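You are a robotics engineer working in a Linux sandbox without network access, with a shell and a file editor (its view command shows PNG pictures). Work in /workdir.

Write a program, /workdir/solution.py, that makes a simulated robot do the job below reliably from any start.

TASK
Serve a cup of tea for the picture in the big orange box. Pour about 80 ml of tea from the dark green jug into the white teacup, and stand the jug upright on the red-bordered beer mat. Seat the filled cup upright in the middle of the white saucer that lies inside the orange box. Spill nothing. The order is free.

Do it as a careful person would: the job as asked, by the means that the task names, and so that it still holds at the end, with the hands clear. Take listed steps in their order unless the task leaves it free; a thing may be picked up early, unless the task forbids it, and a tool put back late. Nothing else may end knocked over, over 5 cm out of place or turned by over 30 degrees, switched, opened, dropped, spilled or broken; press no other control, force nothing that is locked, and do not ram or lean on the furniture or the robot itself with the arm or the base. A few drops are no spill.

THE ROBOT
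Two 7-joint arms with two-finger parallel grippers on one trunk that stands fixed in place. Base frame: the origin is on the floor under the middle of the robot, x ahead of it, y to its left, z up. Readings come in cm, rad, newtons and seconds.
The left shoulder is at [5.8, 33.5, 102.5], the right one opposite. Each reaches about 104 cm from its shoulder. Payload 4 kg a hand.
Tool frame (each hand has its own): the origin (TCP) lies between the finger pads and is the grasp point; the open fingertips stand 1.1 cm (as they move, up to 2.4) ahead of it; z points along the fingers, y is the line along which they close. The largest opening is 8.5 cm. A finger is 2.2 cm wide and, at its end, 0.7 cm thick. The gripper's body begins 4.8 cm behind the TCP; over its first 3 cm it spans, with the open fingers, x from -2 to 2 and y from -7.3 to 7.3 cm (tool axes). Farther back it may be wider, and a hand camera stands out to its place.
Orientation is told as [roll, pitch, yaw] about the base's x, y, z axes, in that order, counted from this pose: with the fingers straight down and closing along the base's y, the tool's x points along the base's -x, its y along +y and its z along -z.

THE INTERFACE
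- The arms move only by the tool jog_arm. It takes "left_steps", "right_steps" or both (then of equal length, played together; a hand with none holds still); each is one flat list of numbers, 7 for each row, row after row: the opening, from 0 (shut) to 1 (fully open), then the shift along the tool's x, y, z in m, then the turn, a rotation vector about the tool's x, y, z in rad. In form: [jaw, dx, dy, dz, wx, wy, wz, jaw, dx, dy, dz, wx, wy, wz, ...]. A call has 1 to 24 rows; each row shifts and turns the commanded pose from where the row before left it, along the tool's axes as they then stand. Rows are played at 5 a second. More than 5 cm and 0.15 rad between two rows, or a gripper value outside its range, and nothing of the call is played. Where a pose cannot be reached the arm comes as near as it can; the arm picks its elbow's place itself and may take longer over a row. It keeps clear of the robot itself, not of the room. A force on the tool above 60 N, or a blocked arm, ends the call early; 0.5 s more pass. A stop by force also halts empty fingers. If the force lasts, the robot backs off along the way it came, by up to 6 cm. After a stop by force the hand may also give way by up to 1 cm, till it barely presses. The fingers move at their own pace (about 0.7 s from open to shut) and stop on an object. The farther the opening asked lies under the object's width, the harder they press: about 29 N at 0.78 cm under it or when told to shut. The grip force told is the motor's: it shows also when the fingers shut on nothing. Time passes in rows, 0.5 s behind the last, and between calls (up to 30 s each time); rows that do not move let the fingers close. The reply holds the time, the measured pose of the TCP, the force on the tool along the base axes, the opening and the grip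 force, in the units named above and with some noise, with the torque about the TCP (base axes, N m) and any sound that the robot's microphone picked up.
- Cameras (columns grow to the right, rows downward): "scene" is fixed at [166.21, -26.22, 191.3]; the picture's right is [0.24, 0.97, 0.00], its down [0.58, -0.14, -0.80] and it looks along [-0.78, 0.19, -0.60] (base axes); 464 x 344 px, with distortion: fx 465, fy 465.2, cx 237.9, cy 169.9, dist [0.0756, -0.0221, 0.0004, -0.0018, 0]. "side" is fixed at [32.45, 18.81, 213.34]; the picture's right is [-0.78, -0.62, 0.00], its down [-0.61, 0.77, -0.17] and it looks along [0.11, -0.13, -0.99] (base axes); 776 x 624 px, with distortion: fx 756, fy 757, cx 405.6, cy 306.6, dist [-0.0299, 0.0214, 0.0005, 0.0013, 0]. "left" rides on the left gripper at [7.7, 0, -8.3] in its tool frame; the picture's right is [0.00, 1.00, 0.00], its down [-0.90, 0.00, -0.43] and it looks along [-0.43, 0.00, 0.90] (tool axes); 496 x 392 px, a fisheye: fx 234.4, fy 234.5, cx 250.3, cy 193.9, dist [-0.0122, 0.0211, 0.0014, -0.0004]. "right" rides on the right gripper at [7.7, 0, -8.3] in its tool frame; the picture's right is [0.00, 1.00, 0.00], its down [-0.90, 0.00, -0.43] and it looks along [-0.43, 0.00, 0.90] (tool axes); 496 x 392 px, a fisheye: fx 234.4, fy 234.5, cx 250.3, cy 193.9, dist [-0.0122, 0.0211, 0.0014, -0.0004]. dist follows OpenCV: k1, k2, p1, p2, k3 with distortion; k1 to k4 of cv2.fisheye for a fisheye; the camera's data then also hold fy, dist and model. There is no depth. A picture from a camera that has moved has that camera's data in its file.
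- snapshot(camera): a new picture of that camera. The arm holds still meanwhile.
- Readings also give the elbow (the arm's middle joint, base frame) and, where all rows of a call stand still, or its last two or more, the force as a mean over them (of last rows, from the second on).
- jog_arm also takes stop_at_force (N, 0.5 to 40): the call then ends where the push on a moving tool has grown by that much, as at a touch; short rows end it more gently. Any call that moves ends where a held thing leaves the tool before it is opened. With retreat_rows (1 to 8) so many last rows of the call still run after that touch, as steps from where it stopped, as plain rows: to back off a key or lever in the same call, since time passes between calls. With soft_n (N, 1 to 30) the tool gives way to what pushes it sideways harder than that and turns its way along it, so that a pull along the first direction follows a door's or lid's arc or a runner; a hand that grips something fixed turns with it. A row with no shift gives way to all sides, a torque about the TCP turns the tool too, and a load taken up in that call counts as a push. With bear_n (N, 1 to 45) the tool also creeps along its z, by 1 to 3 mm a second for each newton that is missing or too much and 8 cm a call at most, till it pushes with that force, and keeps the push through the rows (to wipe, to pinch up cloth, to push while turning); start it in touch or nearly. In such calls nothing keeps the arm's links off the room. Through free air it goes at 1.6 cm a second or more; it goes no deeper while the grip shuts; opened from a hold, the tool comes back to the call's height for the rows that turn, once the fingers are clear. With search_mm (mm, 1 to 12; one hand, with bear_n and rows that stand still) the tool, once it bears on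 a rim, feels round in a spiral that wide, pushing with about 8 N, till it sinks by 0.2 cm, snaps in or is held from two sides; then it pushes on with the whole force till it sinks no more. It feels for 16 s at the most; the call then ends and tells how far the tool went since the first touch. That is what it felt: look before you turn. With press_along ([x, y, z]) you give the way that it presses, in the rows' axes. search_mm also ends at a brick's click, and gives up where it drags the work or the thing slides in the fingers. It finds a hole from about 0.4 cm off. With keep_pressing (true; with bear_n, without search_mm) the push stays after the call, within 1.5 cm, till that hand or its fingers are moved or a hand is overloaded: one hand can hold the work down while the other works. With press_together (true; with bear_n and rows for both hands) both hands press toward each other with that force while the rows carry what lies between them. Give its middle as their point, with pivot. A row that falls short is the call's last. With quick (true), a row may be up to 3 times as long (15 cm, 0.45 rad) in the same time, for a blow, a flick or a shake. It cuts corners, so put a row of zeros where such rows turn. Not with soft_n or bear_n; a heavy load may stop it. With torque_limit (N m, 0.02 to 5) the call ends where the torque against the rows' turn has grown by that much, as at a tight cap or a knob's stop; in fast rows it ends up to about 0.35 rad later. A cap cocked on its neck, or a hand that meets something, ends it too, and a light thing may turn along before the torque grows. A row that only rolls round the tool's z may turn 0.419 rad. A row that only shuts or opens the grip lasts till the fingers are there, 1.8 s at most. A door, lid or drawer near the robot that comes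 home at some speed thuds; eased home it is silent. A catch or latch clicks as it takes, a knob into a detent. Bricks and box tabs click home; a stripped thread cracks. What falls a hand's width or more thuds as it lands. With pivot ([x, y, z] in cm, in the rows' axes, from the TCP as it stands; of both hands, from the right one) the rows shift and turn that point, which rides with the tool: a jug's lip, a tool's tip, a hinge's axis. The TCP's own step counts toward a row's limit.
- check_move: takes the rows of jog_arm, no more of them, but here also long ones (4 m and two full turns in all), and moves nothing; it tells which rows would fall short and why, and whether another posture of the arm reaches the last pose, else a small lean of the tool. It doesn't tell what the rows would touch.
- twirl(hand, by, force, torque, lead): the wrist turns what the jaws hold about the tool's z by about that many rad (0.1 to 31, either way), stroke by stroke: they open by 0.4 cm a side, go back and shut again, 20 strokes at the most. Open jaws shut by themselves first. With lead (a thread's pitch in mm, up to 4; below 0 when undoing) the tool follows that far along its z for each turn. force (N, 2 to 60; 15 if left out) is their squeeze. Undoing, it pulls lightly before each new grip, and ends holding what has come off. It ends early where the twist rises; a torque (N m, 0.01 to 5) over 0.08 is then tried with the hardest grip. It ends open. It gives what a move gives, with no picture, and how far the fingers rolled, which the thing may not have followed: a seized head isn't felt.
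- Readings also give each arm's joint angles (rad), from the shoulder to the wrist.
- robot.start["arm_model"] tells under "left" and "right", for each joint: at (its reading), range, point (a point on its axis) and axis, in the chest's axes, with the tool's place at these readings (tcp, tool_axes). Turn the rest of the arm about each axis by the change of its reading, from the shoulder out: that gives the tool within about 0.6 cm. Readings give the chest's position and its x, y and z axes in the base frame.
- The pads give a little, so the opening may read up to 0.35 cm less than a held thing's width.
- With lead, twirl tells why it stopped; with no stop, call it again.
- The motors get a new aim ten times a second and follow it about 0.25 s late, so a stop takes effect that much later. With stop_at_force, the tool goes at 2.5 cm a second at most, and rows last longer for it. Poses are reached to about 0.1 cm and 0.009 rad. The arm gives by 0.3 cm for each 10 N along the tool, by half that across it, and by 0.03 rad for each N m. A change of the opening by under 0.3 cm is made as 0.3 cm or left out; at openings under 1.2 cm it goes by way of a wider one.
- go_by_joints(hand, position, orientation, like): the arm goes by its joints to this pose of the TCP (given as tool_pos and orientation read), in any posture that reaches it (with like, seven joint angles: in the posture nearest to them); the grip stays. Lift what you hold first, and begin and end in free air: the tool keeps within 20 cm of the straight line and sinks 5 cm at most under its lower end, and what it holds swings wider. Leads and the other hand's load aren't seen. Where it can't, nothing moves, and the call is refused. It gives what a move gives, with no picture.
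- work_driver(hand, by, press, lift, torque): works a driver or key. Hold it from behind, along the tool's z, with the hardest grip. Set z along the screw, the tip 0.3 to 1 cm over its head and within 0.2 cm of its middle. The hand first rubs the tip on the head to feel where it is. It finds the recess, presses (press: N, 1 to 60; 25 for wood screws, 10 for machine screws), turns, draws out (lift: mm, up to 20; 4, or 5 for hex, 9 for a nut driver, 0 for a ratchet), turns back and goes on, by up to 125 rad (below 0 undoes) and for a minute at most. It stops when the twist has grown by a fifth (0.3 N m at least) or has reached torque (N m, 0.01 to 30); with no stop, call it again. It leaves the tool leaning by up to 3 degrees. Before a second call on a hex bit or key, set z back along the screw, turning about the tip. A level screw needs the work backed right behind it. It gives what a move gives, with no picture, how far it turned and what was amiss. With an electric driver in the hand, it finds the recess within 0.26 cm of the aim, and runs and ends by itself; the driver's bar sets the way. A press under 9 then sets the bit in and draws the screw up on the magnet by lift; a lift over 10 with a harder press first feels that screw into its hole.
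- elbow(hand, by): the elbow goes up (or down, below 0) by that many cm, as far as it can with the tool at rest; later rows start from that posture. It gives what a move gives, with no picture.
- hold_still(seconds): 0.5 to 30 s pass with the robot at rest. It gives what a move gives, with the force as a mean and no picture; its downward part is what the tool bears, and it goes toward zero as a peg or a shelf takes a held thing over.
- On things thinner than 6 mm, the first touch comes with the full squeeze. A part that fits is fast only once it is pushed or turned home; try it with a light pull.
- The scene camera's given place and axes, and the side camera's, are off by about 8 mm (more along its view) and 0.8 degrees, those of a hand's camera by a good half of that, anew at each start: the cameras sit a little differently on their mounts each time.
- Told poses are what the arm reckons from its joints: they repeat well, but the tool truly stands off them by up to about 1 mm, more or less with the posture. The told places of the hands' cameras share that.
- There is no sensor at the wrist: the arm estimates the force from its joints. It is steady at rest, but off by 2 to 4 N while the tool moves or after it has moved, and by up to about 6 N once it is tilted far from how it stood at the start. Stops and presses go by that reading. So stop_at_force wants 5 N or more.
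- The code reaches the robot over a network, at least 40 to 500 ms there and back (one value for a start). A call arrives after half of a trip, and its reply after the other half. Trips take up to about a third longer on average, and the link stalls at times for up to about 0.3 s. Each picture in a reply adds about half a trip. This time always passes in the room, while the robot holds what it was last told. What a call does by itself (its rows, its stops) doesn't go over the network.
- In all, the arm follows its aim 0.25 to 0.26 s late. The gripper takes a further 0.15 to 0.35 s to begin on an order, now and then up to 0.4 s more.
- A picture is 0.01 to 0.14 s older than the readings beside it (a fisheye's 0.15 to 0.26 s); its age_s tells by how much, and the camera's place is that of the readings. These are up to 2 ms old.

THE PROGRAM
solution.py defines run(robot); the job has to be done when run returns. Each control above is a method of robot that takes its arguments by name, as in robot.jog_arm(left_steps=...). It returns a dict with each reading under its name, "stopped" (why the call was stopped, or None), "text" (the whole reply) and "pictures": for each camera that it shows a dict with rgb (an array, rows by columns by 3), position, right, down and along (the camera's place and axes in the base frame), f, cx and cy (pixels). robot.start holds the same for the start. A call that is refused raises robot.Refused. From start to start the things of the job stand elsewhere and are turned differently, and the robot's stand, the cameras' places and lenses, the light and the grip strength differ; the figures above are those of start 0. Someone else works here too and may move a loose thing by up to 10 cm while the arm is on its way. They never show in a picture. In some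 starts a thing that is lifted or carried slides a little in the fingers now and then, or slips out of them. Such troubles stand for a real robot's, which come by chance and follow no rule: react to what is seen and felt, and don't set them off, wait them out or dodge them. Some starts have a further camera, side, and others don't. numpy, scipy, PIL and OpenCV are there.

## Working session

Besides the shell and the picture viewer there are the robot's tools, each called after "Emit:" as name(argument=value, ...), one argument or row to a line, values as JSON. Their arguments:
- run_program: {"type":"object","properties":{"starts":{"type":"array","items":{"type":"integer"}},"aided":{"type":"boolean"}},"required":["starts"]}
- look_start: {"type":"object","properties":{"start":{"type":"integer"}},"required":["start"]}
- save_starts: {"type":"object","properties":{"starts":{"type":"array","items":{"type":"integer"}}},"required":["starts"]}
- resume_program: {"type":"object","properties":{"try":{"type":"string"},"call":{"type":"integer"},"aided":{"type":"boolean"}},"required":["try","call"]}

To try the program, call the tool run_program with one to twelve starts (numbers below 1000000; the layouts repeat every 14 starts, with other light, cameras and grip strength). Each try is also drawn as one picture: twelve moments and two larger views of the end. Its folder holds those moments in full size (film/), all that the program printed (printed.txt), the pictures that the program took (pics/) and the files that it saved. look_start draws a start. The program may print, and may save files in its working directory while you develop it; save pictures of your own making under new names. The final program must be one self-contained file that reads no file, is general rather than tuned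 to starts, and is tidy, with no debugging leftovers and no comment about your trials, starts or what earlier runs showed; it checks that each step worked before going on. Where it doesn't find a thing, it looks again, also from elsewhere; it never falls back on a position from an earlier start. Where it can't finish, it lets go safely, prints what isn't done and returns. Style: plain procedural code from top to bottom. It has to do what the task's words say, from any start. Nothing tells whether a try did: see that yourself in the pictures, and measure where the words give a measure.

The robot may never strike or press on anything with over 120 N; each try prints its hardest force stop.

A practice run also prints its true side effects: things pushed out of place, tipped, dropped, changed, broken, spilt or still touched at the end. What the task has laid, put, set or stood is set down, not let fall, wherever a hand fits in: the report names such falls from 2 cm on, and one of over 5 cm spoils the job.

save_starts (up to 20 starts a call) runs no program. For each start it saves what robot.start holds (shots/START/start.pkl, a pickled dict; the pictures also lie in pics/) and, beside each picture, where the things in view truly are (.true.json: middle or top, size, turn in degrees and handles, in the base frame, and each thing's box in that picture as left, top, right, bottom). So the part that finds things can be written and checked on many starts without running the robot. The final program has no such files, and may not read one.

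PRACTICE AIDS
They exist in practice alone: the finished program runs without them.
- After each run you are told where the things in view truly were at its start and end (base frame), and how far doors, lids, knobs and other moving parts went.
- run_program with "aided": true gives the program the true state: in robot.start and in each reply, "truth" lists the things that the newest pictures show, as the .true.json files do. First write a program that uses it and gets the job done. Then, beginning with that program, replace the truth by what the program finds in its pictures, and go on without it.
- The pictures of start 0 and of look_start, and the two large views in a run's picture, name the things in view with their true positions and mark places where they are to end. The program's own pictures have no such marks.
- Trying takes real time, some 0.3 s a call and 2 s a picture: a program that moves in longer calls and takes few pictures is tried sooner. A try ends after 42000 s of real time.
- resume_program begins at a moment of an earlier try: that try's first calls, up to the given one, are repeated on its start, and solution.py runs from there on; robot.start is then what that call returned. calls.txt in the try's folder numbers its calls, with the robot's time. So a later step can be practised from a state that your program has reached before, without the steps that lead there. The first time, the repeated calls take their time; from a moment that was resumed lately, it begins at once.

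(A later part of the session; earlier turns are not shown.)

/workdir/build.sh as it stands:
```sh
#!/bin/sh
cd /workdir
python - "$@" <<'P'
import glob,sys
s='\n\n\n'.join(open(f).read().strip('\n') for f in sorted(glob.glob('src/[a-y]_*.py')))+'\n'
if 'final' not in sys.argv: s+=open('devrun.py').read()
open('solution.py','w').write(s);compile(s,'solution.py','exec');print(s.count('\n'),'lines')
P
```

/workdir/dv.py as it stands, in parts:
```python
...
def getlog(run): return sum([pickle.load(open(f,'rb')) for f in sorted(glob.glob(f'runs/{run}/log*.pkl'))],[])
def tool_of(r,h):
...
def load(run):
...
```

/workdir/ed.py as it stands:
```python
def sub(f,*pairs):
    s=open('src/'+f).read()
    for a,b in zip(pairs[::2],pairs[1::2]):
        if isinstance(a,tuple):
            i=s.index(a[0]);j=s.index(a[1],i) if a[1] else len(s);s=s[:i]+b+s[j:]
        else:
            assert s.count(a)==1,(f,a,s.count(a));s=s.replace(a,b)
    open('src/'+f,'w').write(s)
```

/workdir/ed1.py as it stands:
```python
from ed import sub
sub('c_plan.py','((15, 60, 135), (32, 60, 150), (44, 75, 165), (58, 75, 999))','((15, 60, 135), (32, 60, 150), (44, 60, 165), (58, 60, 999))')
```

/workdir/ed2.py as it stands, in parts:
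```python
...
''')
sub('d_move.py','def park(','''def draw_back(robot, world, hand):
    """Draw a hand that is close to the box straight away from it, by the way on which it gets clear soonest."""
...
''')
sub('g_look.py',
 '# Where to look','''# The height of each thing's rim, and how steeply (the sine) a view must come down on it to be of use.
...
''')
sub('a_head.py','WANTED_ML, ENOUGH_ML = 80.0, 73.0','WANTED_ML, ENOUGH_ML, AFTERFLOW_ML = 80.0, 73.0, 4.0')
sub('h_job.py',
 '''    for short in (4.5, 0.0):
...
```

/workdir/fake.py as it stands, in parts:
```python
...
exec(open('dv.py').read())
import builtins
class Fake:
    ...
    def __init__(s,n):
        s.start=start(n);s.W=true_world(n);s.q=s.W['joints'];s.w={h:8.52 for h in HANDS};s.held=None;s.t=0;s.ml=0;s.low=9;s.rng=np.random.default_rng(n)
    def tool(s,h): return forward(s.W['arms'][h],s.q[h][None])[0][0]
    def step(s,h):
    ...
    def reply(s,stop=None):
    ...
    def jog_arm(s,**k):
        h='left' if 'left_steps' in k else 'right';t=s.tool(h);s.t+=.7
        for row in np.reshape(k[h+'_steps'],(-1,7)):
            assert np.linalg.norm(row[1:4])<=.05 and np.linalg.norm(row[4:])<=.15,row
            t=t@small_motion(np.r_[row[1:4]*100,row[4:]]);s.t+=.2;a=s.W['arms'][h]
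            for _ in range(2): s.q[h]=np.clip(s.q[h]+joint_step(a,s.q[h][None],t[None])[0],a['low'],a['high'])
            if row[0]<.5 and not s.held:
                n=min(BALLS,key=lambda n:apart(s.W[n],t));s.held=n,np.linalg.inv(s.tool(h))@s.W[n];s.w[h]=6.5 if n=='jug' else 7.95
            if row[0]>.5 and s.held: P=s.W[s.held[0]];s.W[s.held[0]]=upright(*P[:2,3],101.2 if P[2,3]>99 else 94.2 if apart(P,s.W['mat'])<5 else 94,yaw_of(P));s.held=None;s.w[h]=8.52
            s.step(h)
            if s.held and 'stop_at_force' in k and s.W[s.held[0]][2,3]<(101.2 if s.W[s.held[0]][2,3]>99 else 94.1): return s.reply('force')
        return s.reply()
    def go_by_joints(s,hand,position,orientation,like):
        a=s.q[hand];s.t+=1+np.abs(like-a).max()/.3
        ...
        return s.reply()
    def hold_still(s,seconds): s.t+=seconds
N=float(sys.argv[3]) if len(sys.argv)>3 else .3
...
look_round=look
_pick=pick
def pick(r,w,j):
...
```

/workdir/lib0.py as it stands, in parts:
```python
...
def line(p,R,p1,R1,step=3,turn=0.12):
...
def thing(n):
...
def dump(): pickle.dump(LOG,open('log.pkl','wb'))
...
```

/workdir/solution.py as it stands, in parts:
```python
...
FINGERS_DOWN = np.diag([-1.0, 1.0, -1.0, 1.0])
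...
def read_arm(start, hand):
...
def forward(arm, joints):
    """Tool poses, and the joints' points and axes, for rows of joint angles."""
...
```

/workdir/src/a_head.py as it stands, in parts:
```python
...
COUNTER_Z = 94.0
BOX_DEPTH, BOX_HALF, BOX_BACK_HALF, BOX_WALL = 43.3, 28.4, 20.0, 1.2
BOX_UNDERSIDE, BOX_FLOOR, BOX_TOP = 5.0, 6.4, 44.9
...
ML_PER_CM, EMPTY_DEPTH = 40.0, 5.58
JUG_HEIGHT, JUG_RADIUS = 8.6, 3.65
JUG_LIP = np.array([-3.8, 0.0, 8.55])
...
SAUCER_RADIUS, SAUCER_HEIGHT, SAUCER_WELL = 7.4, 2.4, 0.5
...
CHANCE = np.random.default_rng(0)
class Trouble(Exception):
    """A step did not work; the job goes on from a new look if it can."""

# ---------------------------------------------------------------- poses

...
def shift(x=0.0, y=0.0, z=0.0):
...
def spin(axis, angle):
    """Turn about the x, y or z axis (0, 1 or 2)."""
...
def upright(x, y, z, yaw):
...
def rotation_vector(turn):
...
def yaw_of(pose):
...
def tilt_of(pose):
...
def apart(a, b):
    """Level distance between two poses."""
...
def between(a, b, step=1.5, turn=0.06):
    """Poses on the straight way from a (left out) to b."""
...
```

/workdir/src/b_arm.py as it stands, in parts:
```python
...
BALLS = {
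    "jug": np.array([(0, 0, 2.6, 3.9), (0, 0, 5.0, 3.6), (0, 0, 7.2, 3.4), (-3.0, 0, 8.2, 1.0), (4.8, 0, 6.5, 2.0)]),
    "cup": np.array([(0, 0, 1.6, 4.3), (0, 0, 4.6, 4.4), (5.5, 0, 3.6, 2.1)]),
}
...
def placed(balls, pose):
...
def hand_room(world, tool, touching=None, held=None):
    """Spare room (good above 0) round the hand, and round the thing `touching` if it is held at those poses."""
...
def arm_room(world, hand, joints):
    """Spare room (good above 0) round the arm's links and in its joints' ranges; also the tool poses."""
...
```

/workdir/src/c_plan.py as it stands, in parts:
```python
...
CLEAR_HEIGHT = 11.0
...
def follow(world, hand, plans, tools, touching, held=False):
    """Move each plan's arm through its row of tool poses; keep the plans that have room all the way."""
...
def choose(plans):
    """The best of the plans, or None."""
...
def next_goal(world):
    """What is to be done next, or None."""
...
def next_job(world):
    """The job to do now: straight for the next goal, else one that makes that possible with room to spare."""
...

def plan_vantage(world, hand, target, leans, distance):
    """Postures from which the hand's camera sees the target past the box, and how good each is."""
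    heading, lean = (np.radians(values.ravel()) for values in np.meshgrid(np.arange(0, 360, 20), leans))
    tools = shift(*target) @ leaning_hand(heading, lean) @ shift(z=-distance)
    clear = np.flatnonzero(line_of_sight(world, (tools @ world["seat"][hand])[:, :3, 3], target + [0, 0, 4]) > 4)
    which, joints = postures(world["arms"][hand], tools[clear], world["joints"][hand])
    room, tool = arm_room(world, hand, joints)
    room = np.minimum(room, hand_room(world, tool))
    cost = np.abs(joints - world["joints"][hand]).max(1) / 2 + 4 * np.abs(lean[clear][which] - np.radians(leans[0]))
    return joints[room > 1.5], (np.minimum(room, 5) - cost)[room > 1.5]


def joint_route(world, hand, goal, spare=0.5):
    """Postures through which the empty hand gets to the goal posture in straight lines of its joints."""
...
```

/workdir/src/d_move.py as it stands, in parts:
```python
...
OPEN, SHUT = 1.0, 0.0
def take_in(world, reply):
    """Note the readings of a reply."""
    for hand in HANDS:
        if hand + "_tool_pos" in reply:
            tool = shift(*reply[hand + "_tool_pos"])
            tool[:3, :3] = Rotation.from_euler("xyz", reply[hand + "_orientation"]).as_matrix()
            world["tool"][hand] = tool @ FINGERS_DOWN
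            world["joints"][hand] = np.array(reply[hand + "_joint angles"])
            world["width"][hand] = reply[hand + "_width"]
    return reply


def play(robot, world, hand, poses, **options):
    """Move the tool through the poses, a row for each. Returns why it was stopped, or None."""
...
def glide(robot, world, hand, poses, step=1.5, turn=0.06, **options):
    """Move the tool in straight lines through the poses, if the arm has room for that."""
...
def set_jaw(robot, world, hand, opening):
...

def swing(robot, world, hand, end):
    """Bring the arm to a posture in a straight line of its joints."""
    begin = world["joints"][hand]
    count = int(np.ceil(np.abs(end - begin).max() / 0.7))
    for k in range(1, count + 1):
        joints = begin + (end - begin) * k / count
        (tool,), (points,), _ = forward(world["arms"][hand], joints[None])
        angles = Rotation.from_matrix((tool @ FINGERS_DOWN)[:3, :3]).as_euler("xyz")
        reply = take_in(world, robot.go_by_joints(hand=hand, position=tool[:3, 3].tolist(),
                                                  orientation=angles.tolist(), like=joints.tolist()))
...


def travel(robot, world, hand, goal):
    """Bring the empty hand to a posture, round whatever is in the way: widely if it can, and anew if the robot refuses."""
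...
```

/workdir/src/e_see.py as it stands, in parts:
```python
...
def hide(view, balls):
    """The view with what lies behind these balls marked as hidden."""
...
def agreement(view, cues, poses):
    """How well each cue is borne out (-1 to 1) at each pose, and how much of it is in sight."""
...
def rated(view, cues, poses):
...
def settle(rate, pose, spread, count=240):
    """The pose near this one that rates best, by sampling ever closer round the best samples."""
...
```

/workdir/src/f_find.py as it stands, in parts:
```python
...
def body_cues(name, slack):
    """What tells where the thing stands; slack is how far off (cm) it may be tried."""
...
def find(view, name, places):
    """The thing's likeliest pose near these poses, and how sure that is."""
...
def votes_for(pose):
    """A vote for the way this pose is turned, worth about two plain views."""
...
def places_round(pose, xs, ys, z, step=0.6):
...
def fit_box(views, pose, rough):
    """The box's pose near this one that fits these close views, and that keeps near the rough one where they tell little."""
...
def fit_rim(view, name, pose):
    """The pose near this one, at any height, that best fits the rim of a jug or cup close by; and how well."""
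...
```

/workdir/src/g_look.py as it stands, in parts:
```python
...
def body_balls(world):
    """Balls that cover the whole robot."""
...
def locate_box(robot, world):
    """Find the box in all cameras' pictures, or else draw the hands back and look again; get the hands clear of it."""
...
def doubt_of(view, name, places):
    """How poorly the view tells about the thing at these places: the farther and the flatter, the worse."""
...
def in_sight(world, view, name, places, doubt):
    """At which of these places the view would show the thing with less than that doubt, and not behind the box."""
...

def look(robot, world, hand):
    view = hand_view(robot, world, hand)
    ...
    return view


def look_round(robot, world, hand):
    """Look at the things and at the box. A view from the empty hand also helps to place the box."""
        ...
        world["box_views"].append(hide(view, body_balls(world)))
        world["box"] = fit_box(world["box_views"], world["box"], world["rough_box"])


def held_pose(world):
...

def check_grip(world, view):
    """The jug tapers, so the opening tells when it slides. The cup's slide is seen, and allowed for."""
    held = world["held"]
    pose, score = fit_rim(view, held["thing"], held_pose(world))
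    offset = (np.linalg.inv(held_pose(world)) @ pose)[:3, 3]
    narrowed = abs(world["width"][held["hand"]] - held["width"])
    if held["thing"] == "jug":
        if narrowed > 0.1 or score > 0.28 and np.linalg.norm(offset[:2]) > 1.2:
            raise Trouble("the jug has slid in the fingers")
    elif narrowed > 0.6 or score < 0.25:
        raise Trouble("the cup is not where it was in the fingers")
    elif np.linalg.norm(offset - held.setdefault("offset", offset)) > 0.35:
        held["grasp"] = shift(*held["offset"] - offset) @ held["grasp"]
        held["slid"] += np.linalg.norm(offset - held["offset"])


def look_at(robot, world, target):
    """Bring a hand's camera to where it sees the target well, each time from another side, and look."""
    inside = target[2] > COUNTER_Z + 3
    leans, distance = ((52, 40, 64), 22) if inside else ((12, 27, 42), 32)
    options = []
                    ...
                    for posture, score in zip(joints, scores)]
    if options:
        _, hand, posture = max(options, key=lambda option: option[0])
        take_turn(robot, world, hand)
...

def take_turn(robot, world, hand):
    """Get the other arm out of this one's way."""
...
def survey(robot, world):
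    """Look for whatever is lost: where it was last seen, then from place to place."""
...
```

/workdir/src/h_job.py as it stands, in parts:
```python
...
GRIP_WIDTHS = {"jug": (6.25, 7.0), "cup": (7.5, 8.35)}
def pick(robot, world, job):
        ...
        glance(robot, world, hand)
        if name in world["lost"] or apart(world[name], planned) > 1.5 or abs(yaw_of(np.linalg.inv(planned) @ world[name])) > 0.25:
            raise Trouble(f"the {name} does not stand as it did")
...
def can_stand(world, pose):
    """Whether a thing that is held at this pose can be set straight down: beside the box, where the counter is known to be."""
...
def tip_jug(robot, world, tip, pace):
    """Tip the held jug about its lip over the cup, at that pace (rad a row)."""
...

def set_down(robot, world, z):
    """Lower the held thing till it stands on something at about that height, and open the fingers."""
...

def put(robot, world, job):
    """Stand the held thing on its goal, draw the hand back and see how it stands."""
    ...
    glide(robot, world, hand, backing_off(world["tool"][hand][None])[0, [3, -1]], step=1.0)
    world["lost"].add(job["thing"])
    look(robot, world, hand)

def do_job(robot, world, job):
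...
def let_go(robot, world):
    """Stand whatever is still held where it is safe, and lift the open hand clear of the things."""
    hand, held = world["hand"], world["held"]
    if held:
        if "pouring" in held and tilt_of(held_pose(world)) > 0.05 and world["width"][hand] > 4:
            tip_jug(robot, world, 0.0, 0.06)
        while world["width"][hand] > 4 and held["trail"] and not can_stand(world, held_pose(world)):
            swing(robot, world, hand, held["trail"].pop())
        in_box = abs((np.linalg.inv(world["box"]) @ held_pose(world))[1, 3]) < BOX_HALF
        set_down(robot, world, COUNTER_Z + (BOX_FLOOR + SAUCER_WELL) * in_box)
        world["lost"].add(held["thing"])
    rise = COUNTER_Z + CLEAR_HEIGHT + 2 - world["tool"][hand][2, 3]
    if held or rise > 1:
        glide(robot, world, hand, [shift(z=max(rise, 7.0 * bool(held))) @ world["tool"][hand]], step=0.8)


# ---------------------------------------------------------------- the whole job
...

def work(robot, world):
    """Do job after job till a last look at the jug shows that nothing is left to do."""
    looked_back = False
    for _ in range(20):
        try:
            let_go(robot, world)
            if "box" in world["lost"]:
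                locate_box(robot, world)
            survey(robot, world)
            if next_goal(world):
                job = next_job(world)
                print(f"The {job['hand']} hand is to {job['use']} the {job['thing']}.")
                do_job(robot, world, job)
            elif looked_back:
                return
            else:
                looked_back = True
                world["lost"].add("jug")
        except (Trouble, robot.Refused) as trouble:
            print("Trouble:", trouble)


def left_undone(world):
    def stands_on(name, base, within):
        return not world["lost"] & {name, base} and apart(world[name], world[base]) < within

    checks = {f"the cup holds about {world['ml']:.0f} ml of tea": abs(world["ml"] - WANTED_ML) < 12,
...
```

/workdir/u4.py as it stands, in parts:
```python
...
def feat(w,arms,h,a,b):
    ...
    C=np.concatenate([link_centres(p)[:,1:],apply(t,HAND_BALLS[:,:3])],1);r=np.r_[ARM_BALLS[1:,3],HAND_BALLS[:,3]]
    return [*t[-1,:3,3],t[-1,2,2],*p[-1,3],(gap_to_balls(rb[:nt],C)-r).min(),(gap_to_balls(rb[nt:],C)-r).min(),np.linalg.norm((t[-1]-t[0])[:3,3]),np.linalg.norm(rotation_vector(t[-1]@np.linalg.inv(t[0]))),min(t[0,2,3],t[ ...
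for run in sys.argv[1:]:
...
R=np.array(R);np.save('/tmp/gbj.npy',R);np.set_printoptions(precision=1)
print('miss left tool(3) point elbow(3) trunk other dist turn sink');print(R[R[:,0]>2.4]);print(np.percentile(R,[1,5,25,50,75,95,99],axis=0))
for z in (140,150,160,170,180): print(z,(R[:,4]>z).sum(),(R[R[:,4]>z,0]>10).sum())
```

```bash
cd /workdir && export OMP_NUM_THREADS=1; python - <<'E'
import numpy as np
R=np.load('/tmp/gbj.npy')
for z in ((0,135),(135,150),(150,999)):
    print(z,[(int(m.sum()),int((R[m,0]>10).sum())) for p in ((-2,-.7),(-.7,-.35),(-.35,0),(0,2)) for m in [(R[:,4]>z[0])&(R[:,4]<=z[1])&(R[:,5]>p[0])&(R[:,5]<=p[1])]])
E
cat > u5.py <<'E'
exec(open('dv.py').read())
for run in sys.argv[1:]:
    L=getlog(run);o=[];last=None
    for i,(n,tag,k,r,w) in enumerate(L[:-1]):
        if n=='go_by_joints':
            t=tool_of(r,k['hand']);key=k['hand'][0]+':'+('park' if 'park' in tag else tag[:4])
            if key!=last or L[i-1][0]!=n: o.append(' '+key+' ')
            last=key;o.append('X' if t[2,3]>150 and t[2,2]>-.35 else 'h' if t[2,3]>150 else '.')
    print(run[9:],''.join(o)[:260])
E
python u5.py $(cd runs; ls -d 021_*)
```

```text
(0, 135) [(1382, 0), (167, 0), (7, 0), (0, 0)]
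(135, 150) [(37, 0), (93, 0), (25, 0), (1, 0)]
(150, 999) [(0, 0), (55, 0), (126, 3), (109, 3)]
224  r:park ...... l:surv ... l:surv ...... l:pick .XXX. l:pick .. l:surv . l:pick ... l:pick ..... l:surv . l:pick . l:park ..... r:pick ..XXX.. r:park ..... l:surv ..... l:park .....
225  r:park .XX.. l:surv .... l:park ..... r:surv ..... r:park .... l:pick ..... l:park .... r:pick ...hhh... r:carr . r:carr . r:carr . r:carr . r:carr . r:carr . r:carr . r:carr . r:carr . r:carr . r:park ..... l:surv ... l:park ...
228  r:park hXXXXh. l:surv .... l:park ..... r:surv .... r:park ... l:pick .... l:park ...... r:pick .XX.. r:surv ... r:pick ...... r:surv .. r:pick ... r:pick . r:surv . r:pick .. r:pick ...... r:surv ...... r:surv .. r:surv . r:surv . r:surv ..... r:surv ..... r
229  r:park ..hX.... l:surv .. l:park ..... r:surv ... r:park ... l:pick .... l:park ..... r:pick ..XXXX... r:surv ....h.. r:park .XX.....
230  r:park ...... l:surv .... l:surv .XX.. l:pick .....XX... l:park .... r:pick ....... r:park ... l:surv ... l:park ...
231  r:park ..hX.... l:surv .. l:surv ...... l:pick .X.. l:surv .... l:pick ... l:surv .. l:pick .. l:pick ... l:carr . l:carr . l:carr . l:carr . l:carr . l:carr . l:carr . l:carr . l:carr . l:carr . l:surv ..X.. l:surv . l:park ......
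232  r:park ...... l:surv ... l:surv ..XX.. l:pick ..XXX....... l:pick ........ l:carr . l:carr . l:carr . l:carr . l:carr . l:carr . l:carr . l:carr . l:carr . l:carr . l:surv ....h. l:park ....
233  r:park ...... l:surv ...XX.. l:surv . l:surv . l:surv XXXX.. l:pick ..XXXXXX... l:pick ... l:pick .. l:pick ... l:carr . l:carr . l:carr . l:carr . l:carr . l:carr . l:carr . l:carr . l:carr . l:carr . l:surv .XXX.. l:park ...
234  r:park .XX..... l:surv .. l:surv ...... l:park .X...... r:pick ..XXXX. r:park ..XXXXX.... l:pick .... l:pick ..... l:carr . l:carr . l:carr . l:carr . l:carr . l:carr . l:carr . l:carr . l:surv ....h.. l:pick .... l:park ....
235  r:park .... l:surv .... l:park ..... r:surv ....... r:park ....... l:pick ..... l:surv .... l:pick ... l:pick . l:surv ... l:pick ... l:pick ...... l:carr . l:carr . l:carr . l:carr . l:carr . l:carr . l:carr . l:carr . l:carr . l:carr . l:surv ...... l:park 
236  r:park ...... l:surv .. l:surv .XX.... l:pick .XX... l:surv ... l:pick ... l:pick .... l:carr . l:carr . l:carr . l:carr . l:carr . l:carr . l:carr . l:carr . l:carr . l:carr . l:surv ..XXX.. l:park ....
237  r:park hhXhh. l:surv .... l:surv . l:surv . l:park .... r:surv ..... r:park ...... l:pick ..... l:pick .. l:park .... r:pick ..hhhX... r:surv ..hXX. r:pick .... r:park .XX... l:pick ..... l:park ..... r:pick ..XXX.. r:pick ....... r:carr . r:carr . r:carr . r
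```

```bash
cd /workdir && head -12 runs/020_start217/calls.txt | cut -c1-100; ./build.sh final && cat >> solution.py <<'E'


np.set_printoptions(precision=2,suppress=True,linewidth=200)
def run(robot):
    h='right';arm=read_arm(robot.start,h) if 'arm_model' in robot.start else None
    def go(q,tag):
        q=np.array(q,float);(tool,),(p,),_=forward(arm,q[None]);a=Rotation.from_matrix((tool@FINGERS_DOWN)[:3,:3]).as_euler('xyz')
        try: r=robot.go_by_joints(hand=h,position=tool[:3,3].tolist(),orientation=a.tolist(),like=q.tolist())
        except robot.Refused as e: print(tag,'REFUSED',e,a);return
        print(tag,'miss %.1f'%np.linalg.norm(r[h+'_elbow']-p[3]),np.array(r[h+'_joint angles']),'rpy',a,'t',r['time_s'])
    for A,B in (([0.31,-0.11,-0.58,1.13,-0.14,1.38,1.9],[0.28,-0.73,0.,0.99,0.27,1.48,2.08]),([-0.26,-0.42,0.58,0.7,-0.28,1.38,1.3],[0.4,-0.77,0.48,0.67,-0.22,1.23,1.9])):
        A,B=np.array(A),np.array(B)
        for k in range(2): go(A,'A');go(B,'B')
        go(B,'B again');go(A,'A')
        for k in (.33,.67,1): go(A+(B-A)*k,'part %.2f'%k)
E
```

```text
1 0.2 s snapshot
2 0.9 s snapshot
3 1.7 s snapshot
4 2.1 s snapshot
5 11.9 s jog_arm
6 14.0 s go_by_joints
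7 16.8 s go_by_joints
8 21.2 s go_by_joints
9 23.9 s go_by_joints
10 26.4 s go_by_joints
11 29.0 s go_by_joints
12 31.5 s go_by_joints
1561 lines
```

Emit:
run_program(
  starts=[217],
  aided=true,
)

```text
start 217: the program ran to its end; ended at 43 s after 18 calls; force stops 0; side effects: none; picture: runs/022_start217/film.png
truly, at the start (base frame, cm): water jug middle [64.5, 39.2, 98.3], turned -154.0 degrees; teacup middle [45.8, 7.9, 97.1], turned -56.0 degrees; beer mat middle [61.2, 7.9, 94.1], turned -138.0 degrees; saucer middle [52.0, -32.1, 101.6], turned -90.0 degrees; viewing box middle [63.0, -32.1, 116.4], turned -90.0 degrees
truly, at the end (base frame, cm): water jug middle [64.5, 39.2, 98.3], turned -154.0 degrees; teacup middle [45.8, 7.9, 97.1], turned -56.0 degrees; beer mat middle [61.2, 7.9, 94.1], turned -138.0 degrees; saucer middle [52.0, -32.1, 101.6], turned -90.0 degrees
A miss 0.5 [ 0.37 -0.1  -0.54  1.12 -0.12  1.39  1.89] rpy [ 0.71 -0.16 -0.36] t 2.9
B miss 22.2 [ 1.14 -0.53 -0.63  0.97  1.44  2.03  1.6 ] rpy [ 1.38 -0.57 -1.46] t 8.4
A miss 0.3 [ 0.36 -0.11 -0.55  1.13 -0.13  1.38  1.89] rpy [ 0.71 -0.16 -0.36] t 13.9
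B miss 22.3 [ 1.14 -0.54 -0.63  0.98  1.43  2.03  1.6 ] rpy [ 1.38 -0.57 -1.46] t 19.4
B again miss 0.6 [ 0.3  -0.73 -0.01  0.99  0.29  1.48  2.06] rpy [ 1.38 -0.57 -1.46] t 23.7
A miss 0.1 [ 0.33 -0.11 -0.57  1.13 -0.13  1.38  1.89] rpy [ 0.71 -0.16 -0.36] t 26.2
part 0.33 miss 0.4 [ 0.33 -0.31 -0.38  1.08  0.01  1.41  1.95] rpy [ 0.87 -0.42 -0.65] t 27.9
part 0.67 miss 0.4 [ 0.31 -0.53 -0.18  1.04  0.14  1.45  2.02] rpy [ 1.12 -0.57 -1.04] t 29.4
part 1.00 miss 0.5 [ 0.3  -0.73 -0.01  0.99  0.29  1.48  2.06] rpy [ 1.38 -0.57 -1.46] t 31.7
A miss 0.5 [-0.24 -0.43  0.56  0.7  -0.24  1.38  1.29] rpy [ 1.48  0.58 -2.12] t 35.7
B REFUSED it found no way there; nothing moved [ 2.    0.01 -1.44]
A miss 0.5 [-0.24 -0.43  0.56  0.7  -0.24  1.38  1.29] rpy [ 1.48  0.58 -2.12] t 36.9
B REFUSED it found no way there; nothing moved [ 2.    0.01 -1.44]
B again REFUSED it found no way there; nothing moved [ 2.    0.01 -1.44]
A miss 0.5 [-0.24 -0.43  0.56  0.7  -0.24  1.38  1.29] rpy [ 1.48  0.58 -2.12] t 38.4
part 0.33 miss 0.1 [-0.04 -0.53  0.56  0.68 -0.28  1.34  1.5 ] rpy [ 1.67  0.39 -1.82] t 40.0
part 0.67 miss 0.2 [ 0.17 -0.65  0.52  0.68 -0.26  1.28  1.71] rpy [ 1.84  0.19 -1.59] t 41.6
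part 1.00 miss 0.5 [ 0.38 -0.76  0.51  0.67 -0.27  1.24  1.92] rpy [ 2.    0.01 -1.44] t 43.2
```

```bash
cd /workdir && export OMP_NUM_THREADS=1; python - <<'E'
s=open('u4.py').read()
i=s.index('    return [*t[-1');j=s.index('for run in')
s=s[:i]+'''    P=t[:,:3,3];f=np.linspace(0,1,12)[:,None];d=P[-1]-P[0];u=d/(np.linalg.norm(d)+1e-9);off=P-P[0];perp=np.linalg.norm(off-np.clip(off@u,0,np.linalg.norm(d))[:,None]*u,axis=1).max();par=np.linalg.norm(off-f*d,axis=1).max()
    rv=Rotation.from_matrix(t[0,:3,:3].T@t[-1,:3,:3]).as_rotvec();S=t[0,:3,:3]@Rotation.from_rotvec(f*rv).as_matrix();dev=np.linalg.norm(rotation_vector(np.swapaxes(S,1,2)@t[:,:3,:3]),axis=1).max()
    tl=np.arccos(-t[:,2,2]);return [perp,par,10*dev,10*(tl.max()-max(tl[0],tl[-1])),P[:,2].max()-max(P[0,2],P[-1,2]),P[:,2].max(),np.linalg.norm(d),10*np.abs(b-a).max(),10*np.linalg.norm(b-a),10*np.linalg.norm(rv),p[:,5,2].max()]
'''+s[j:]
s=s[:s.index("print('miss left")]+"print('miss left perp par dev tiltover rise top dist dq |dq| turn wrist');print(R[R[:,0]>10]);print(np.percentile(R[R[:,0]<10],[50,90,95,99,100],axis=0))"
open('u6.py','w').write(s)
E
python u6.py $(cd runs; ls -d 02[01]_*) | cut -c1-200
```

```text
miss left perp par dev tiltover rise top dist dq |dq| turn wrist
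[[ 27.8   0.    6.7   7.    0.7   0.    0.  159.2  49.4   6.2   9.8  11.1 165.9]
 [ 99.    0.    3.6   3.7   0.3   0.    0.  156.4  35.2   6.4   8.2   4.3 172.2]
 [ 99.    0.    6.3   6.4   0.7   0.    0.4 159.9  50.7   6.6  11.9   6.6 168.3]
 [ 99.    0.    4.8   4.8   0.1   0.    3.6 196.2  59.3   5.3   6.1   7.6 173. ]
 [ 15.3   1.    3.6   3.6   0.7   0.    0.  177.9  36.9   5.    8.3   6.6 162.1]
 [ 99.    0.    3.5   3.5   0.8   0.    0.  175.8  16.    6.6   9.7   9.  170.1]]
[[  0.2   0.    1.    1.1   0.2   0.    0.  123.3  15.7   5.2   6.8   5.7 151.2]
 [  0.7   1.    3.6   3.7   0.5   0.    0.  162.3  36.7   6.6   9.4   9.9 167.2]
 [  0.9   1.    4.9   5.    0.7   0.    0.  168.8  43.5   6.9  10.1  11.2 169.8]
 [  1.6   1.    8.    8.    1.    0.1   0.6 185.3  57.7   8.1  11.5  14.  173. ]
 [  5.5   1.   12.9  13.    1.4   1.9   9.7 199.8  77.4  10.3  14.7  18.2 174.9]]
```

```bash
cd /workdir && export OMP_NUM_THREADS=1; python - <<'E'
from ed import sub
sub('d_move.py',('def swing','        joints = begin'),'''def swing(robot, world, hand, end):
    """Bring the arm to a posture in a straight line of its joints; in short steps, so that it keeps to that line."""
    begin = world["joints"][hand]
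    places = forward(world["arms"][hand], np.linspace(begin, end, 21))[0][:, :3, 3]
    count = int(np.ceil(max(np.abs(end - begin).max() / 0.5, 20 * np.linalg.norm(np.diff(places, axis=0), axis=1).max() / 18)))
    for k in range(1, count + 1):
''','''            world["width"][hand] = reply[hand + "_width"]
''','''            world["width"][hand] = reply[hand + "_width"]
    if reply.get("heard"):
        print("Heard:", reply["heard"])
''')
sub('g_look.py',('def check_grip','def look_at'),'''def check_grip(world, view):
    """Allow for a small slide of the held thing. The cup's is seen; the jug tapers, so the opening tells of its slide."""
    held = world["held"]
    pose, score = fit_rim(view, held["thing"], held_pose(world))
    offset = (np.linalg.inv(held_pose(world)) @ pose)[:3, 3]
    narrowed = held["width"] - world["width"][held["hand"]]
    if held["thing"] == "jug":
        slide = np.array([0, 0, min(held["slid"] - narrowed / JUG_TAPER, 0)])
        amiss = abs(narrowed) > 0.2 or (score > 0.28 and np.linalg.norm(offset[:2]) > 1.2)
    else:
        slide = offset - held.setdefault("offset", offset)
        amiss = abs(narrowed) > 0.6 or score < 0.25
    if amiss:
        raise Trouble(f"the {held['thing']} has slid in the fingers")
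    if np.linalg.norm(slide) > 0.35:
        held["grasp"] = shift(*-slide) @ held["grasp"]
        held["slid"] += np.linalg.norm(slide)


''')
sub('a_head.py','JUG_HEIGHT, JUG_RADIUS = 8.6, 3.65','JUG_HEIGHT, JUG_RADIUS, JUG_TAPER = 8.6, 3.65, 0.25')
sub('c_plan.py','def plan_vantage','''def plan_lift(world, hand, rise, touching):
    """Tool poses in which the open hand rises by that much: straight up at first, then aslant if the arm needs that."""
    (x, y), z = np.mgrid[-1:2, -1:2].reshape(2, 9, 1), np.linspace(0, rise, 9)[1:]
    aside = np.maximum(z - 4.5, 0)
    tools = shift(x * aside, y * aside, z) @ world["tool"][hand]
    plans = {"tools": tools, "joints": np.tile(world["joints"][hand], (9, 1)), "room": np.zeros(9), "cost": np.hypot(x, y)[:, 0]}
    return choose(follow(dict(world, margin=-np.inf), hand, plans, tools, touching))["tools"]


def plan_vantage''')
sub('h_job.py','apart(world[name], planned) > 1.5','apart(world[name], planned) > 1.1',
('def set_down','def put('),'''def still_holds(robot, world):
    """Whether the fingers, once they have come to rest, are still round the held thing's body."""
    take_in(world, robot.hold_still(seconds=1.0))
    return world["width"][world["held"]["hand"]] > GRIP_WIDTHS[world["held"]["thing"]][0] - 1.2


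def set_down(robot, world, z):
    """Lower the held thing, unless it has slipped out, till it stands on something at about that height; open the fingers."""
    hand, held = world["held"]["hand"], world["held"]
    lowest = shift(z=z - 0.8 - held_pose(world)[2, 3]) @ world["tool"][hand]
    for _ in range(2):
        if held_pose(world)[2, 3] > z + 0.3 and still_holds(robot, world):
            play(robot, world, hand, between(world["tool"][hand], lowest, 0.12), stop_at_force=6)
    world[held["thing"]] = upright(*held_pose(world)[:2, 3], z, yaw_of(held_pose(world)))
    world["votes"][held["thing"]] = votes_for(held_pose(world))
    world["doubt"][held["thing"]], world["held"] = np.inf, None
    world["lost"].add(held["thing"])
    set_jaw(robot, world, hand, OPEN)


''','''    world["lost"].add(job["thing"])
    look(robot, world, hand)''','''    look(robot, world, hand)''',
('    if held:\n        if "pouring"','# -------------------------------------------------------'),'''    if held:
        if "pouring" in held and tilt_of(held_pose(world)) > 0.05 and world["width"][hand] > 5:
            tip_jug(robot, world, 0.0, 0.06)
        while held["trail"] and not can_stand(world, held_pose(world)) and still_holds(robot, world):
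            swing(robot, world, hand, held["trail"].pop())
        in_box = abs((np.linalg.inv(world["box"]) @ held_pose(world))[1, 3]) < BOX_HALF
        set_down(robot, world, COUNTER_Z + (BOX_FLOOR + SAUCER_WELL) * in_box)
    rise = max(COUNTER_Z + CLEAR_HEIGHT + 2 - world["tool"][hand][2, 3], 7.0 * bool(held))
    if rise > 1:
        glide(robot, world, hand, plan_lift(world, hand, rise, held and held["thing"]))


''',
('def work(','def left_undone'),'''def work(robot, world):
    """Do job after job till a last look at jug and mat shows nothing left to do, or the same trouble keeps coming."""
    looked_back, troubles = False, []
    for _ in range(30):
        try:
            let_go(robot, world)
            if "box" in world["lost"]:
                locate_box(robot, world)
            survey(robot, world)
            if next_goal(world):
                job = next_job(world)
                print(f"The {job['hand']} hand is to {job['use']} the {job['thing']}.")
                do_job(robot, world, job)
            elif looked_back:
                return
            else:
                looked_back = True
                world["lost"] |= {"jug", "mat"}
        except (Trouble, robot.Refused) as trouble:
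            print("Trouble:", trouble)
            troubles.append(str(trouble))
            if troubles.count(str(trouble)) > 5:
                return


''')
s=open('fake.py').read().replace("def hold_still(s,seconds): s.t+=seconds","def hold_still(s,seconds): s.t+=seconds;return s.reply()");open('fake.py','w').write(s)
E
cat > u7.py <<'E'
# mat score in the look-back views, saucer score after the put
exec(open('dv.py').read())
for run in sys.argv[1:]:
    S=[s for s in load(run) if s[2]['fisheye'] and s[0]<420];o=''
    for i,tag,v,p,w,a,W in S:
        if w['held'] or 'saucer' not in w or 'mat' not in w or len(W)<4: continue
        vv=hide(v,np.concatenate([body_balls(w)]+[placed(BALLS[t],W[t]) for t in BALLS]))
        for n,m in (('mat','jug'),('saucer','cup')):
            if apart(W[n],W[m])<1.5 and apart(W['cup'],W['saucer'])<2 and in_sight(w,vv,n,W[n][None],60)[0]:
                P,s=find(vv,n,places_round(w[n],(-.61,.61),(-.61,.61),W[n][2,3]));o+=' | %d %s %s %.2f err %.1f'%(i,tag[:4],n,s,apart(P,W[n]))
    print(run[9:],o[:200])
E
python u7.py $(cd runs; ls -d 02[01]_* | grep -v '228\|219')
```

```text
210  | 272 put saucer 0.57 err 0.1 | 286 surv mat 0.32 err 0.4
211  | 243 put saucer 0.56 err 0.4 | 253 surv mat 0.15 err 0.4
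213  | 182 put saucer 0.52 err 0.4 | 192 surv mat 0.21 err 0.1
214  | 191 put saucer 0.62 err 0.2 | 202 surv mat 0.22 err 0.2
215  | 184 put saucer 0.53 err 0.3 | 188 pick saucer 0.53 err 0.3 | 191 pick saucer 0.39 err 0.2 | 196 surv saucer 0.48 err 0.7 | 199 pick saucer 0.51 err 0.2 | 202 pick saucer 0.40 err 0.3 | 205 surv sau
216  | 325 put saucer 0.57 err 0.1 | 334 surv mat 0.21 err 0.2
217  | 343 put saucer 0.52 err 0.5 | 355 surv mat 0.33 err 0.2
218  | 159 put saucer 0.54 err 0.1 | 167 surv mat 0.20 err 0.2
220  | 286 put saucer 0.49 err 0.4 | 296 surv mat 0.35 err 0.2 | 300 pick mat 0.24 err 0.1 | 303 pick mat 0.04 err 0.2 | 318 put mat 0.23 err 0.1
221  | 350 put saucer 0.51 err 0.5 | 357 surv mat 0.36 err 0.3
223  | 398 put saucer 0.58 err 0.1 | 409 surv mat 0.25 err 0.1
224  | 282 put saucer 0.49 err 0.3 | 294 surv mat 0.27 err 0.2
225  | 172 put saucer 0.52 err 0.5 | 182 surv mat 0.33 err 1.5
229  | 172 put saucer 0.55 err 0.2 | 181 surv mat 0.36 err 0.2
230  | 163 put saucer 0.57 err 0.2 | 171 surv mat 0.30 err 0.2
231  | 210 put saucer 0.57 err 0.6 | 217 surv mat 0.49 err 0.6 | 220 surv mat 0.49 err 0.6
232  | 162 put saucer 0.56 err 0.0 | 170 surv mat 0.27 err 0.1
233  | 202 put saucer 0.50 err 0.4 | 210 surv mat 0.31 err 0.3
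234  | 212 put saucer 0.65 err 0.2 | 221 surv mat 0.31 err 0.1 | 227 pick mat 0.23 err 0.0
235  | 261 put saucer 0.53 err 0.4 | 269 surv mat 0.32 err 0.2
236  | 170 put saucer 0.54 err 0.0 | 179 surv mat 0.21 err 0.2
237  | 325 put saucer 0.51 err 0.5 | 335 surv mat 0.51 err 0.3
```

```bash
cd /workdir && export OMP_NUM_THREADS=1; cat > u7.py <<'E'
# per-visible mat score under the jug (true) / with the mat believed under a jug on bare counter, or turned/shifted (false)
exec(open('dv.py').read())
def test(v,P):
    cues=body_cues('mat',.2);P=settle(lambda ps:rated(v,cues,ps),P,[.25,.25,0,0,0,.03],100);s,seen=agreement(v,cues,P[None]);return (s/np.minimum(2*seen+1e-3,1)).mean(),seen.mean()
A,B,C=[],[],[]
for run in sys.argv[1:]:
    for i,tag,v,p,w,a,W in [s for s in load(run) if s[2]['fisheye'] and s[0]<420 and s[1].startswith('surv')]:
        if w['held'] or 'mat' not in w or 'jug' not in W or doubt_of(v,'jug',W['jug'])>45: continue
        vv=hide(v,np.concatenate([body_balls(w)]+[placed(BALLS['jug'],W['jug'])]))
        if apart(W['mat'],W['jug'])<1.5: A.append(test(vv,w['mat']));C.append(test(vv,w['mat']@spin(2,CHANCE.uniform(0,6.3))@shift(3)@spin(2,.3)))
        elif apart(W['mat'],W['jug'])>3: B.append(test(vv,upright(*W['jug'][:3,3],yaw_of(w['mat']))))
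for X in A,B,C: X=np.array(X);print(len(X),np.sort(X[:,0])[:5],np.sort(X[:,0])[-5:],'seen',np.percentile(X[:,1],[0,10,50,100]))
E
python u7.py $(cd runs; ls -d 02[01]_* | grep -v '228')
```

```text
23 [0.51 0.55 0.7  0.7  0.74] [0.81 0.81 0.82 0.82 0.82] seen [0.36 0.41 0.48 0.55]
32 [-0.09 -0.08 -0.05 -0.02  0.01] [0.23 0.26 0.28 0.28 0.37] seen [0.2  0.33 0.46 0.58]
23 [0.1  0.11 0.12 0.16 0.17] [0.33 0.34 0.34 0.34 0.36] seen [0.33 0.37 0.48 0.62]
```

```bash
cd /workdir && export OMP_NUM_THREADS=1; python - <<'E'
from ed import sub
sub('g_look.py','''        world["box"] = fit_box(world["box_views"], world["box"], world["rough_box"])
''','''        world["box"] = fit_box(world["box_views"], world["box"], world["rough_box"])
    return view
''',('    if options:\n        _, hand','def take_turn'),'''    if not options:
        return None
    _, hand, posture = max(options, key=lambda option: option[0])
    take_turn(robot, world, hand)
    travel(robot, world, hand, posture)
    return look_round(robot, world, hand)


''','each time from another side, and look."""','each time from another side; returns the view, if any."""')
open('src/g_look.py','a').write('''

def look_back(robot, world):
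    """A last look at the jug, round whose foot the mat has to show."""
    view = look_at(robot, world, world["jug"][:3, 3])
    if view:
        view, cues = hide(view, np.r_[body_balls(world), placed(BALLS["jug"], world["jug"])]), body_cues("mat", 0.2)
        pose = settle(lambda poses: rated(view, cues, poses), world["mat"], [0.25, 0.25, 0, 0, 0, 0.03], 100)
        score, seen = np.mean(agreement(view, cues, pose[None]), (1, 2))
        if score < 0.42 * min(2 * seen, 1):
            world["lost"].add("mat")
''')
sub('h_job.py','''                world["lost"] |= {"jug", "mat"}
''','''                look_back(robot, world)
''')
s=open('fake.py').read()
s=s.replace("            s.step(h)\n            if s.held and 'stop","""            s.step(h)
            if s.held and 'stop_at_force' not in k and tilt_of(s.W[s.held[0]])<.05 and 95<s.W[s.held[0]][2,3]<98 and s.rng.random()<SLIP:
                P=s.W[s.held[0]];s.W[s.held[0]]=upright(*P[:2,3],94,yaw_of(P));s.held=None;s.gone=h;s.w[h]=6.7;return s.reply('left the tool')
            if s.held and 'stop""").replace("if row[0]<.5 and not s.held:","if row[0]>.5: s.gone=None;s.w[h]=8.52\n            if row[0]<.5 and not s.held and not s.gone:").replace("s.low=9;","s.low=9;s.gone=None;").replace("def hold_still(s,seconds): s.t+=seconds;return s.reply()","def hold_still(s,seconds):\n        s.t+=seconds\n        if s.gone: s.w[s.gone]=0\n        return s.reply()").replace("import builtins","import builtins,os\nSLIP=float(os.environ.get('SLIP',0))")
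open('fake.py','w').write(s)
E
export SLIP=0.02; (timeout 570 python fake.py 0 2 > /tmp/a.txt 2>&1 & timeout 570 python fake.py 1 2 > /tmp/b.txt 2>&1; wait); cat /tmp/a.txt /tmp/b.txt | sed 's/ | \[[^]]*\]//g; s/Trouble: [a-z]* hand was stopped: left tool/SLIP/g' | cut -c1-400
```

```text
0 left move jug. | left pour jug. | SLIP | left pour jug. | SLIP | left pour jug. | SLIP | right serve cup. | Done, with about 76 ml of tea in cup. t=413 cpu=34 low 1.9 jug 0.2 cup 0.1 ('do_job/carry/glide/play', 'left', array([-0.04,  1.05, -0.22,  0.42, -0.35,  1.48,  1.23]), 239)
3 left pour jug. | SLIP | left pour jug. | SLIP | left move jug. | right serve cup. | SLIP | right serve cup. | Done, with about 76 ml of tea in cup. t=430 cpu=22 low 0.8 jug 0.3 cup 0.1 ('survey/look_at/travel/swing', 'left', array([-0.83, -0.13, -0.64,  1.42, -0.08,  1.83, -2.97]), 21)
5 left pour jug. | SLIP | left pour jug. | SLIP | left pour jug. | SLIP | left move jug. | SLIP | left move jug. | right serve cup. | Done, with about 76 ml of tea in cup. t=419 cpu=17 low 2.6 jug 0.1 cup 0.2 ('do_job/carry/glide/play', 'left', array([ 0.38,  0.95, -0.  ,  0.66, -0.05,  0.87,  0.09]), 259)
7 left pour jug. | SLIP | left pour jug. | SLIP | left pour jug. | left serve cup. | Done, with about 76 ml of tea in cup. t=335 cpu=27 low 2.0 jug 0.2 cup 0.2 ('let_go/glide/play', 'left', array([-0.01,  0.82, -0.57,  0.71, -0.02,  1.9 ,  1.98]), 130)
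9 left move cup. | left pour jug. | SLIP | left pour jug. | SLIP | left pour jug. | left serve cup. | Done, with about 76 ml of tea in cup. t=383 cpu=18 low 0.2 jug 0.2 cup 0.4 ('survey/look_at/take_turn/park/travel/swing', 'right', array([ 0.9 ,  0.5 ,  0.08,  0.65, -0.04,  1.99,  2.29]), 4)
11 left pour jug. | SLIP | left pour jug. | left serve cup. | Trouble: no clear way for left arm | Trouble: no clear way for left arm | Done, with about 76 ml of tea in cup. t=248 cpu=42 low -0.5 jug 0.1 cup 0.2 ('do_job/carry/glide/play', 'left', array([ 0.98,  0.6 , -0.21,  1.39, -2.01, -0.32,  1.99]), 236)
13 right move cup. | right pour jug. | SLIP | right move jug. | right serve cup. | Done, with about 76 ml of tea in cup. t=437 cpu=54 low -0.9 jug 0.1 cup 0.2 ('survey/look_at/travel/swing', 'left', array([ 0.94,  0.57,  0.09,  0.52, -0.06,  2.05,  2.25]), 26)
1 left pour jug. | SLIP | left move jug. | SLIP | left move jug. | left pour jug. | SLIP | left move jug. | left pour jug. | left serve cup. | Trouble: no clear way for left arm | Trouble: no clear way for left arm | Done, with about 76 ml of tea in cup. t=416 cpu=57 low -2.3 jug 0.1 cup 0.2 ('locate_box/draw_back/glide/play', 'right', array([ 0.77,  0.22,  1.92,  1.63,  2.94, -1.59,  1.16]), 1)
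4 left move jug. | right pour jug. | SLIP | right move jug. | SLIP | right move jug. | right serve cup. | Done, with about 76 ml of tea in cup. t=474 cpu=47 low -0.4 jug 0.3 cup 0.2 ('let_go/glide/play', 'right', array([-1.84, -0.86, -1.62,  1.26, -0.35,  2.02, -2.  ]), 210)
6 left pour jug. | SLIP | left pour jug. | right serve cup. | Done, with about 76 ml of tea in cup. t=319 cpu=24 low -1.0 jug 0.1 cup 0.1 ('survey/look_at/travel/swing', 'left', array([ 1.09, -0.24,  0.52,  1.3 ,  0.13,  2.05,  2.61]), 22)
8 left pour jug. | SLIP | left move jug. | left serve cup. | Done, with about 76 ml of tea in cup. t=319 cpu=11 low 0.1 jug 0.1 cup 0.1 ('survey/look_at/take_turn/park/travel/swing', 'right', array([ 0.9 ,  0.5 ,  0.08,  0.65, -0.04,  2.  ,  2.29]), 2)
10 right move cup. | left pour jug. | SLIP | left pour jug. | right serve cup. | Done, with about 76 ml of tea in cup. t=459 cpu=35 low 1.2 jug 0.2 cup 0.1 ('survey/look_at/travel/swing', 'left', array([-0.67,  0.13,  0.34,  1.07, -0.05,  1.94, -2.15]), 27)
12 left pour jug. | SLIP | left move jug. | SLIP | left move jug. | SLIP | left move jug. | left serve cup. | Done, with about 76 ml of tea in cup. t=375 cpu=19 low 0.7 jug 0.1 cup 0.4 ('let_go/glide/play', 'left', array([-1.15,  0.71, -0.48,  0.9 ,  0.01,  1.97,  2.45]), 137)
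```

```bash
cd /workdir && export OMP_NUM_THREADS=1; python - <<'E'
s=open('fake.py').read()
s=s.replace("_pick=pick","""_travel=travel
def travel(r,w,h,g):
    try: _travel(r,w,h,g)
    except Trouble: pickle.dump((w,h,g),open('my/noway_%d_%d.pkl'%(n,time.time()),'wb'));raise
_pick=pick""");open('fake.py','w').write(s)
E
export SLIP=0.02; (timeout 570 python fake.py 0 2 > /tmp/a.txt 2>&1 & timeout 570 python fake.py 1 2 .3 1 11 1 11 1 7 > /tmp/b.txt 2>&1; wait); ls my/noway*
```

```text
my/noway_11_1798964504.pkl
my/noway_11_1798964524.pkl
my/noway_11_1798964558.pkl
my/noway_1_1798964410.pkl
my/noway_1_1798964422.pkl
my/noway_1_1798964481.pkl
my/noway_1_1798964495.pkl
my/noway_1_1798964625.pkl
my/noway_1_1798964637.pkl
```

```bash
cd /workdir && export OMP_NUM_THREADS=1; cat > u8.py <<'E'
exec(open('dv.py').read())
for f in sorted(glob.glob('my/noway*')):
    w,h,g=pickle.load(open(f,'rb'));o=[]
    for q in (w['joints'][h],g):
        r,t=arm_room(w,h,q[None]);o+=[q,'arm %.1f hand %.1f'%(r[0],hand_room(w,t)[0])]
    print(f[9:11],h,*o,'tool in box',(np.linalg.inv(w['box'])@w['tool'][h])[:3,3],[len(joint_route(w,h,g,s) or []) for s in (.5,-.3)],flush=True)
E
timeout 550 python u8.py
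```

```text
11 left [ 1.08  0.4  -0.1   1.64 -1.93 -0.28  1.82] arm 2.3 hand 2.0 [-0.1  -0.01 -0.45  1.4  -0.17  1.31  0.35] arm 6.1 hand 13.4 tool in box [ 5.81  6.66 16.76] [4, 5]
11 left [ 1.08  0.4  -0.1   1.64 -1.93 -0.28  1.82] arm 2.3 hand 2.0 [-2.5  -0.2   0.    1.55  0.    1.75  0.  ] arm 5.0 hand 63.9 tool in box [ 5.81  6.66 16.76] [6, 6]
11 left [ 1.11  0.47 -0.26  1.55  1.32  0.61 -1.53] arm 2.7 hand 6.9 [ 0.17 -0.02 -0.48  1.41  0.14  1.3  -0.32] arm 6.1 hand 8.1 tool in box [ 4.66  5.5  16.76] [3, 4]
1_ left [ 1.31  0.42 -0.05  1.6   1.25  0.54 -1.52] arm 2.1 hand 5.7 [ 0.56  0.25  0.37  1.1   0.16  1.4  -0.56] arm 5.8 hand 25.7 tool in box [ 4.75  6.1  16.76] [0, 0]
1_ left [ 1.31  0.42 -0.05  1.6   1.25  0.54 -1.52] arm 2.1 hand 5.7 [-2.5  -0.2   0.    1.55  0.    1.75  0.  ] arm 5.0 hand 62.2 tool in box [ 4.75  6.1  16.76] [0, 0]
1_ left [ 1.21  0.42 -0.16  1.61  1.3   0.53 -1.53] arm 3.0 hand 5.0 [ 0.53  0.47  0.21  0.77  0.31  1.66 -0.99] arm 5.2 hand 19.2 tool in box [ 5.01  6.19 16.76] [0, 0]
1_ left [ 1.21  0.42 -0.16  1.61  1.3   0.53 -1.53] arm 3.0 hand 5.0 [-2.5  -0.2   0.    1.55  0.    1.75  0.  ] arm 5.0 hand 62.2 tool in box [ 5.01  6.19 16.76] [0, 0]
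1_ left [ 1.33  0.39  0.06  1.65  1.2   0.39 -1.44] arm 3.2 hand 3.8 [ 0.26  0.27 -0.08  1.06  0.31  1.43 -0.66] arm 5.8 hand 25.7 tool in box [ 5.2   6.57 16.76] [0, 4]
1_ left [ 1.33  0.39  0.06  1.65  1.2   0.39 -1.44] arm 3.2 hand 3.8 [-2.5  -0.2   0.    1.55  0.    1.75  0.  ] arm 5.0 hand 62.2 tool in box [ 5.2   6.57 16.76] [0, 0]
```

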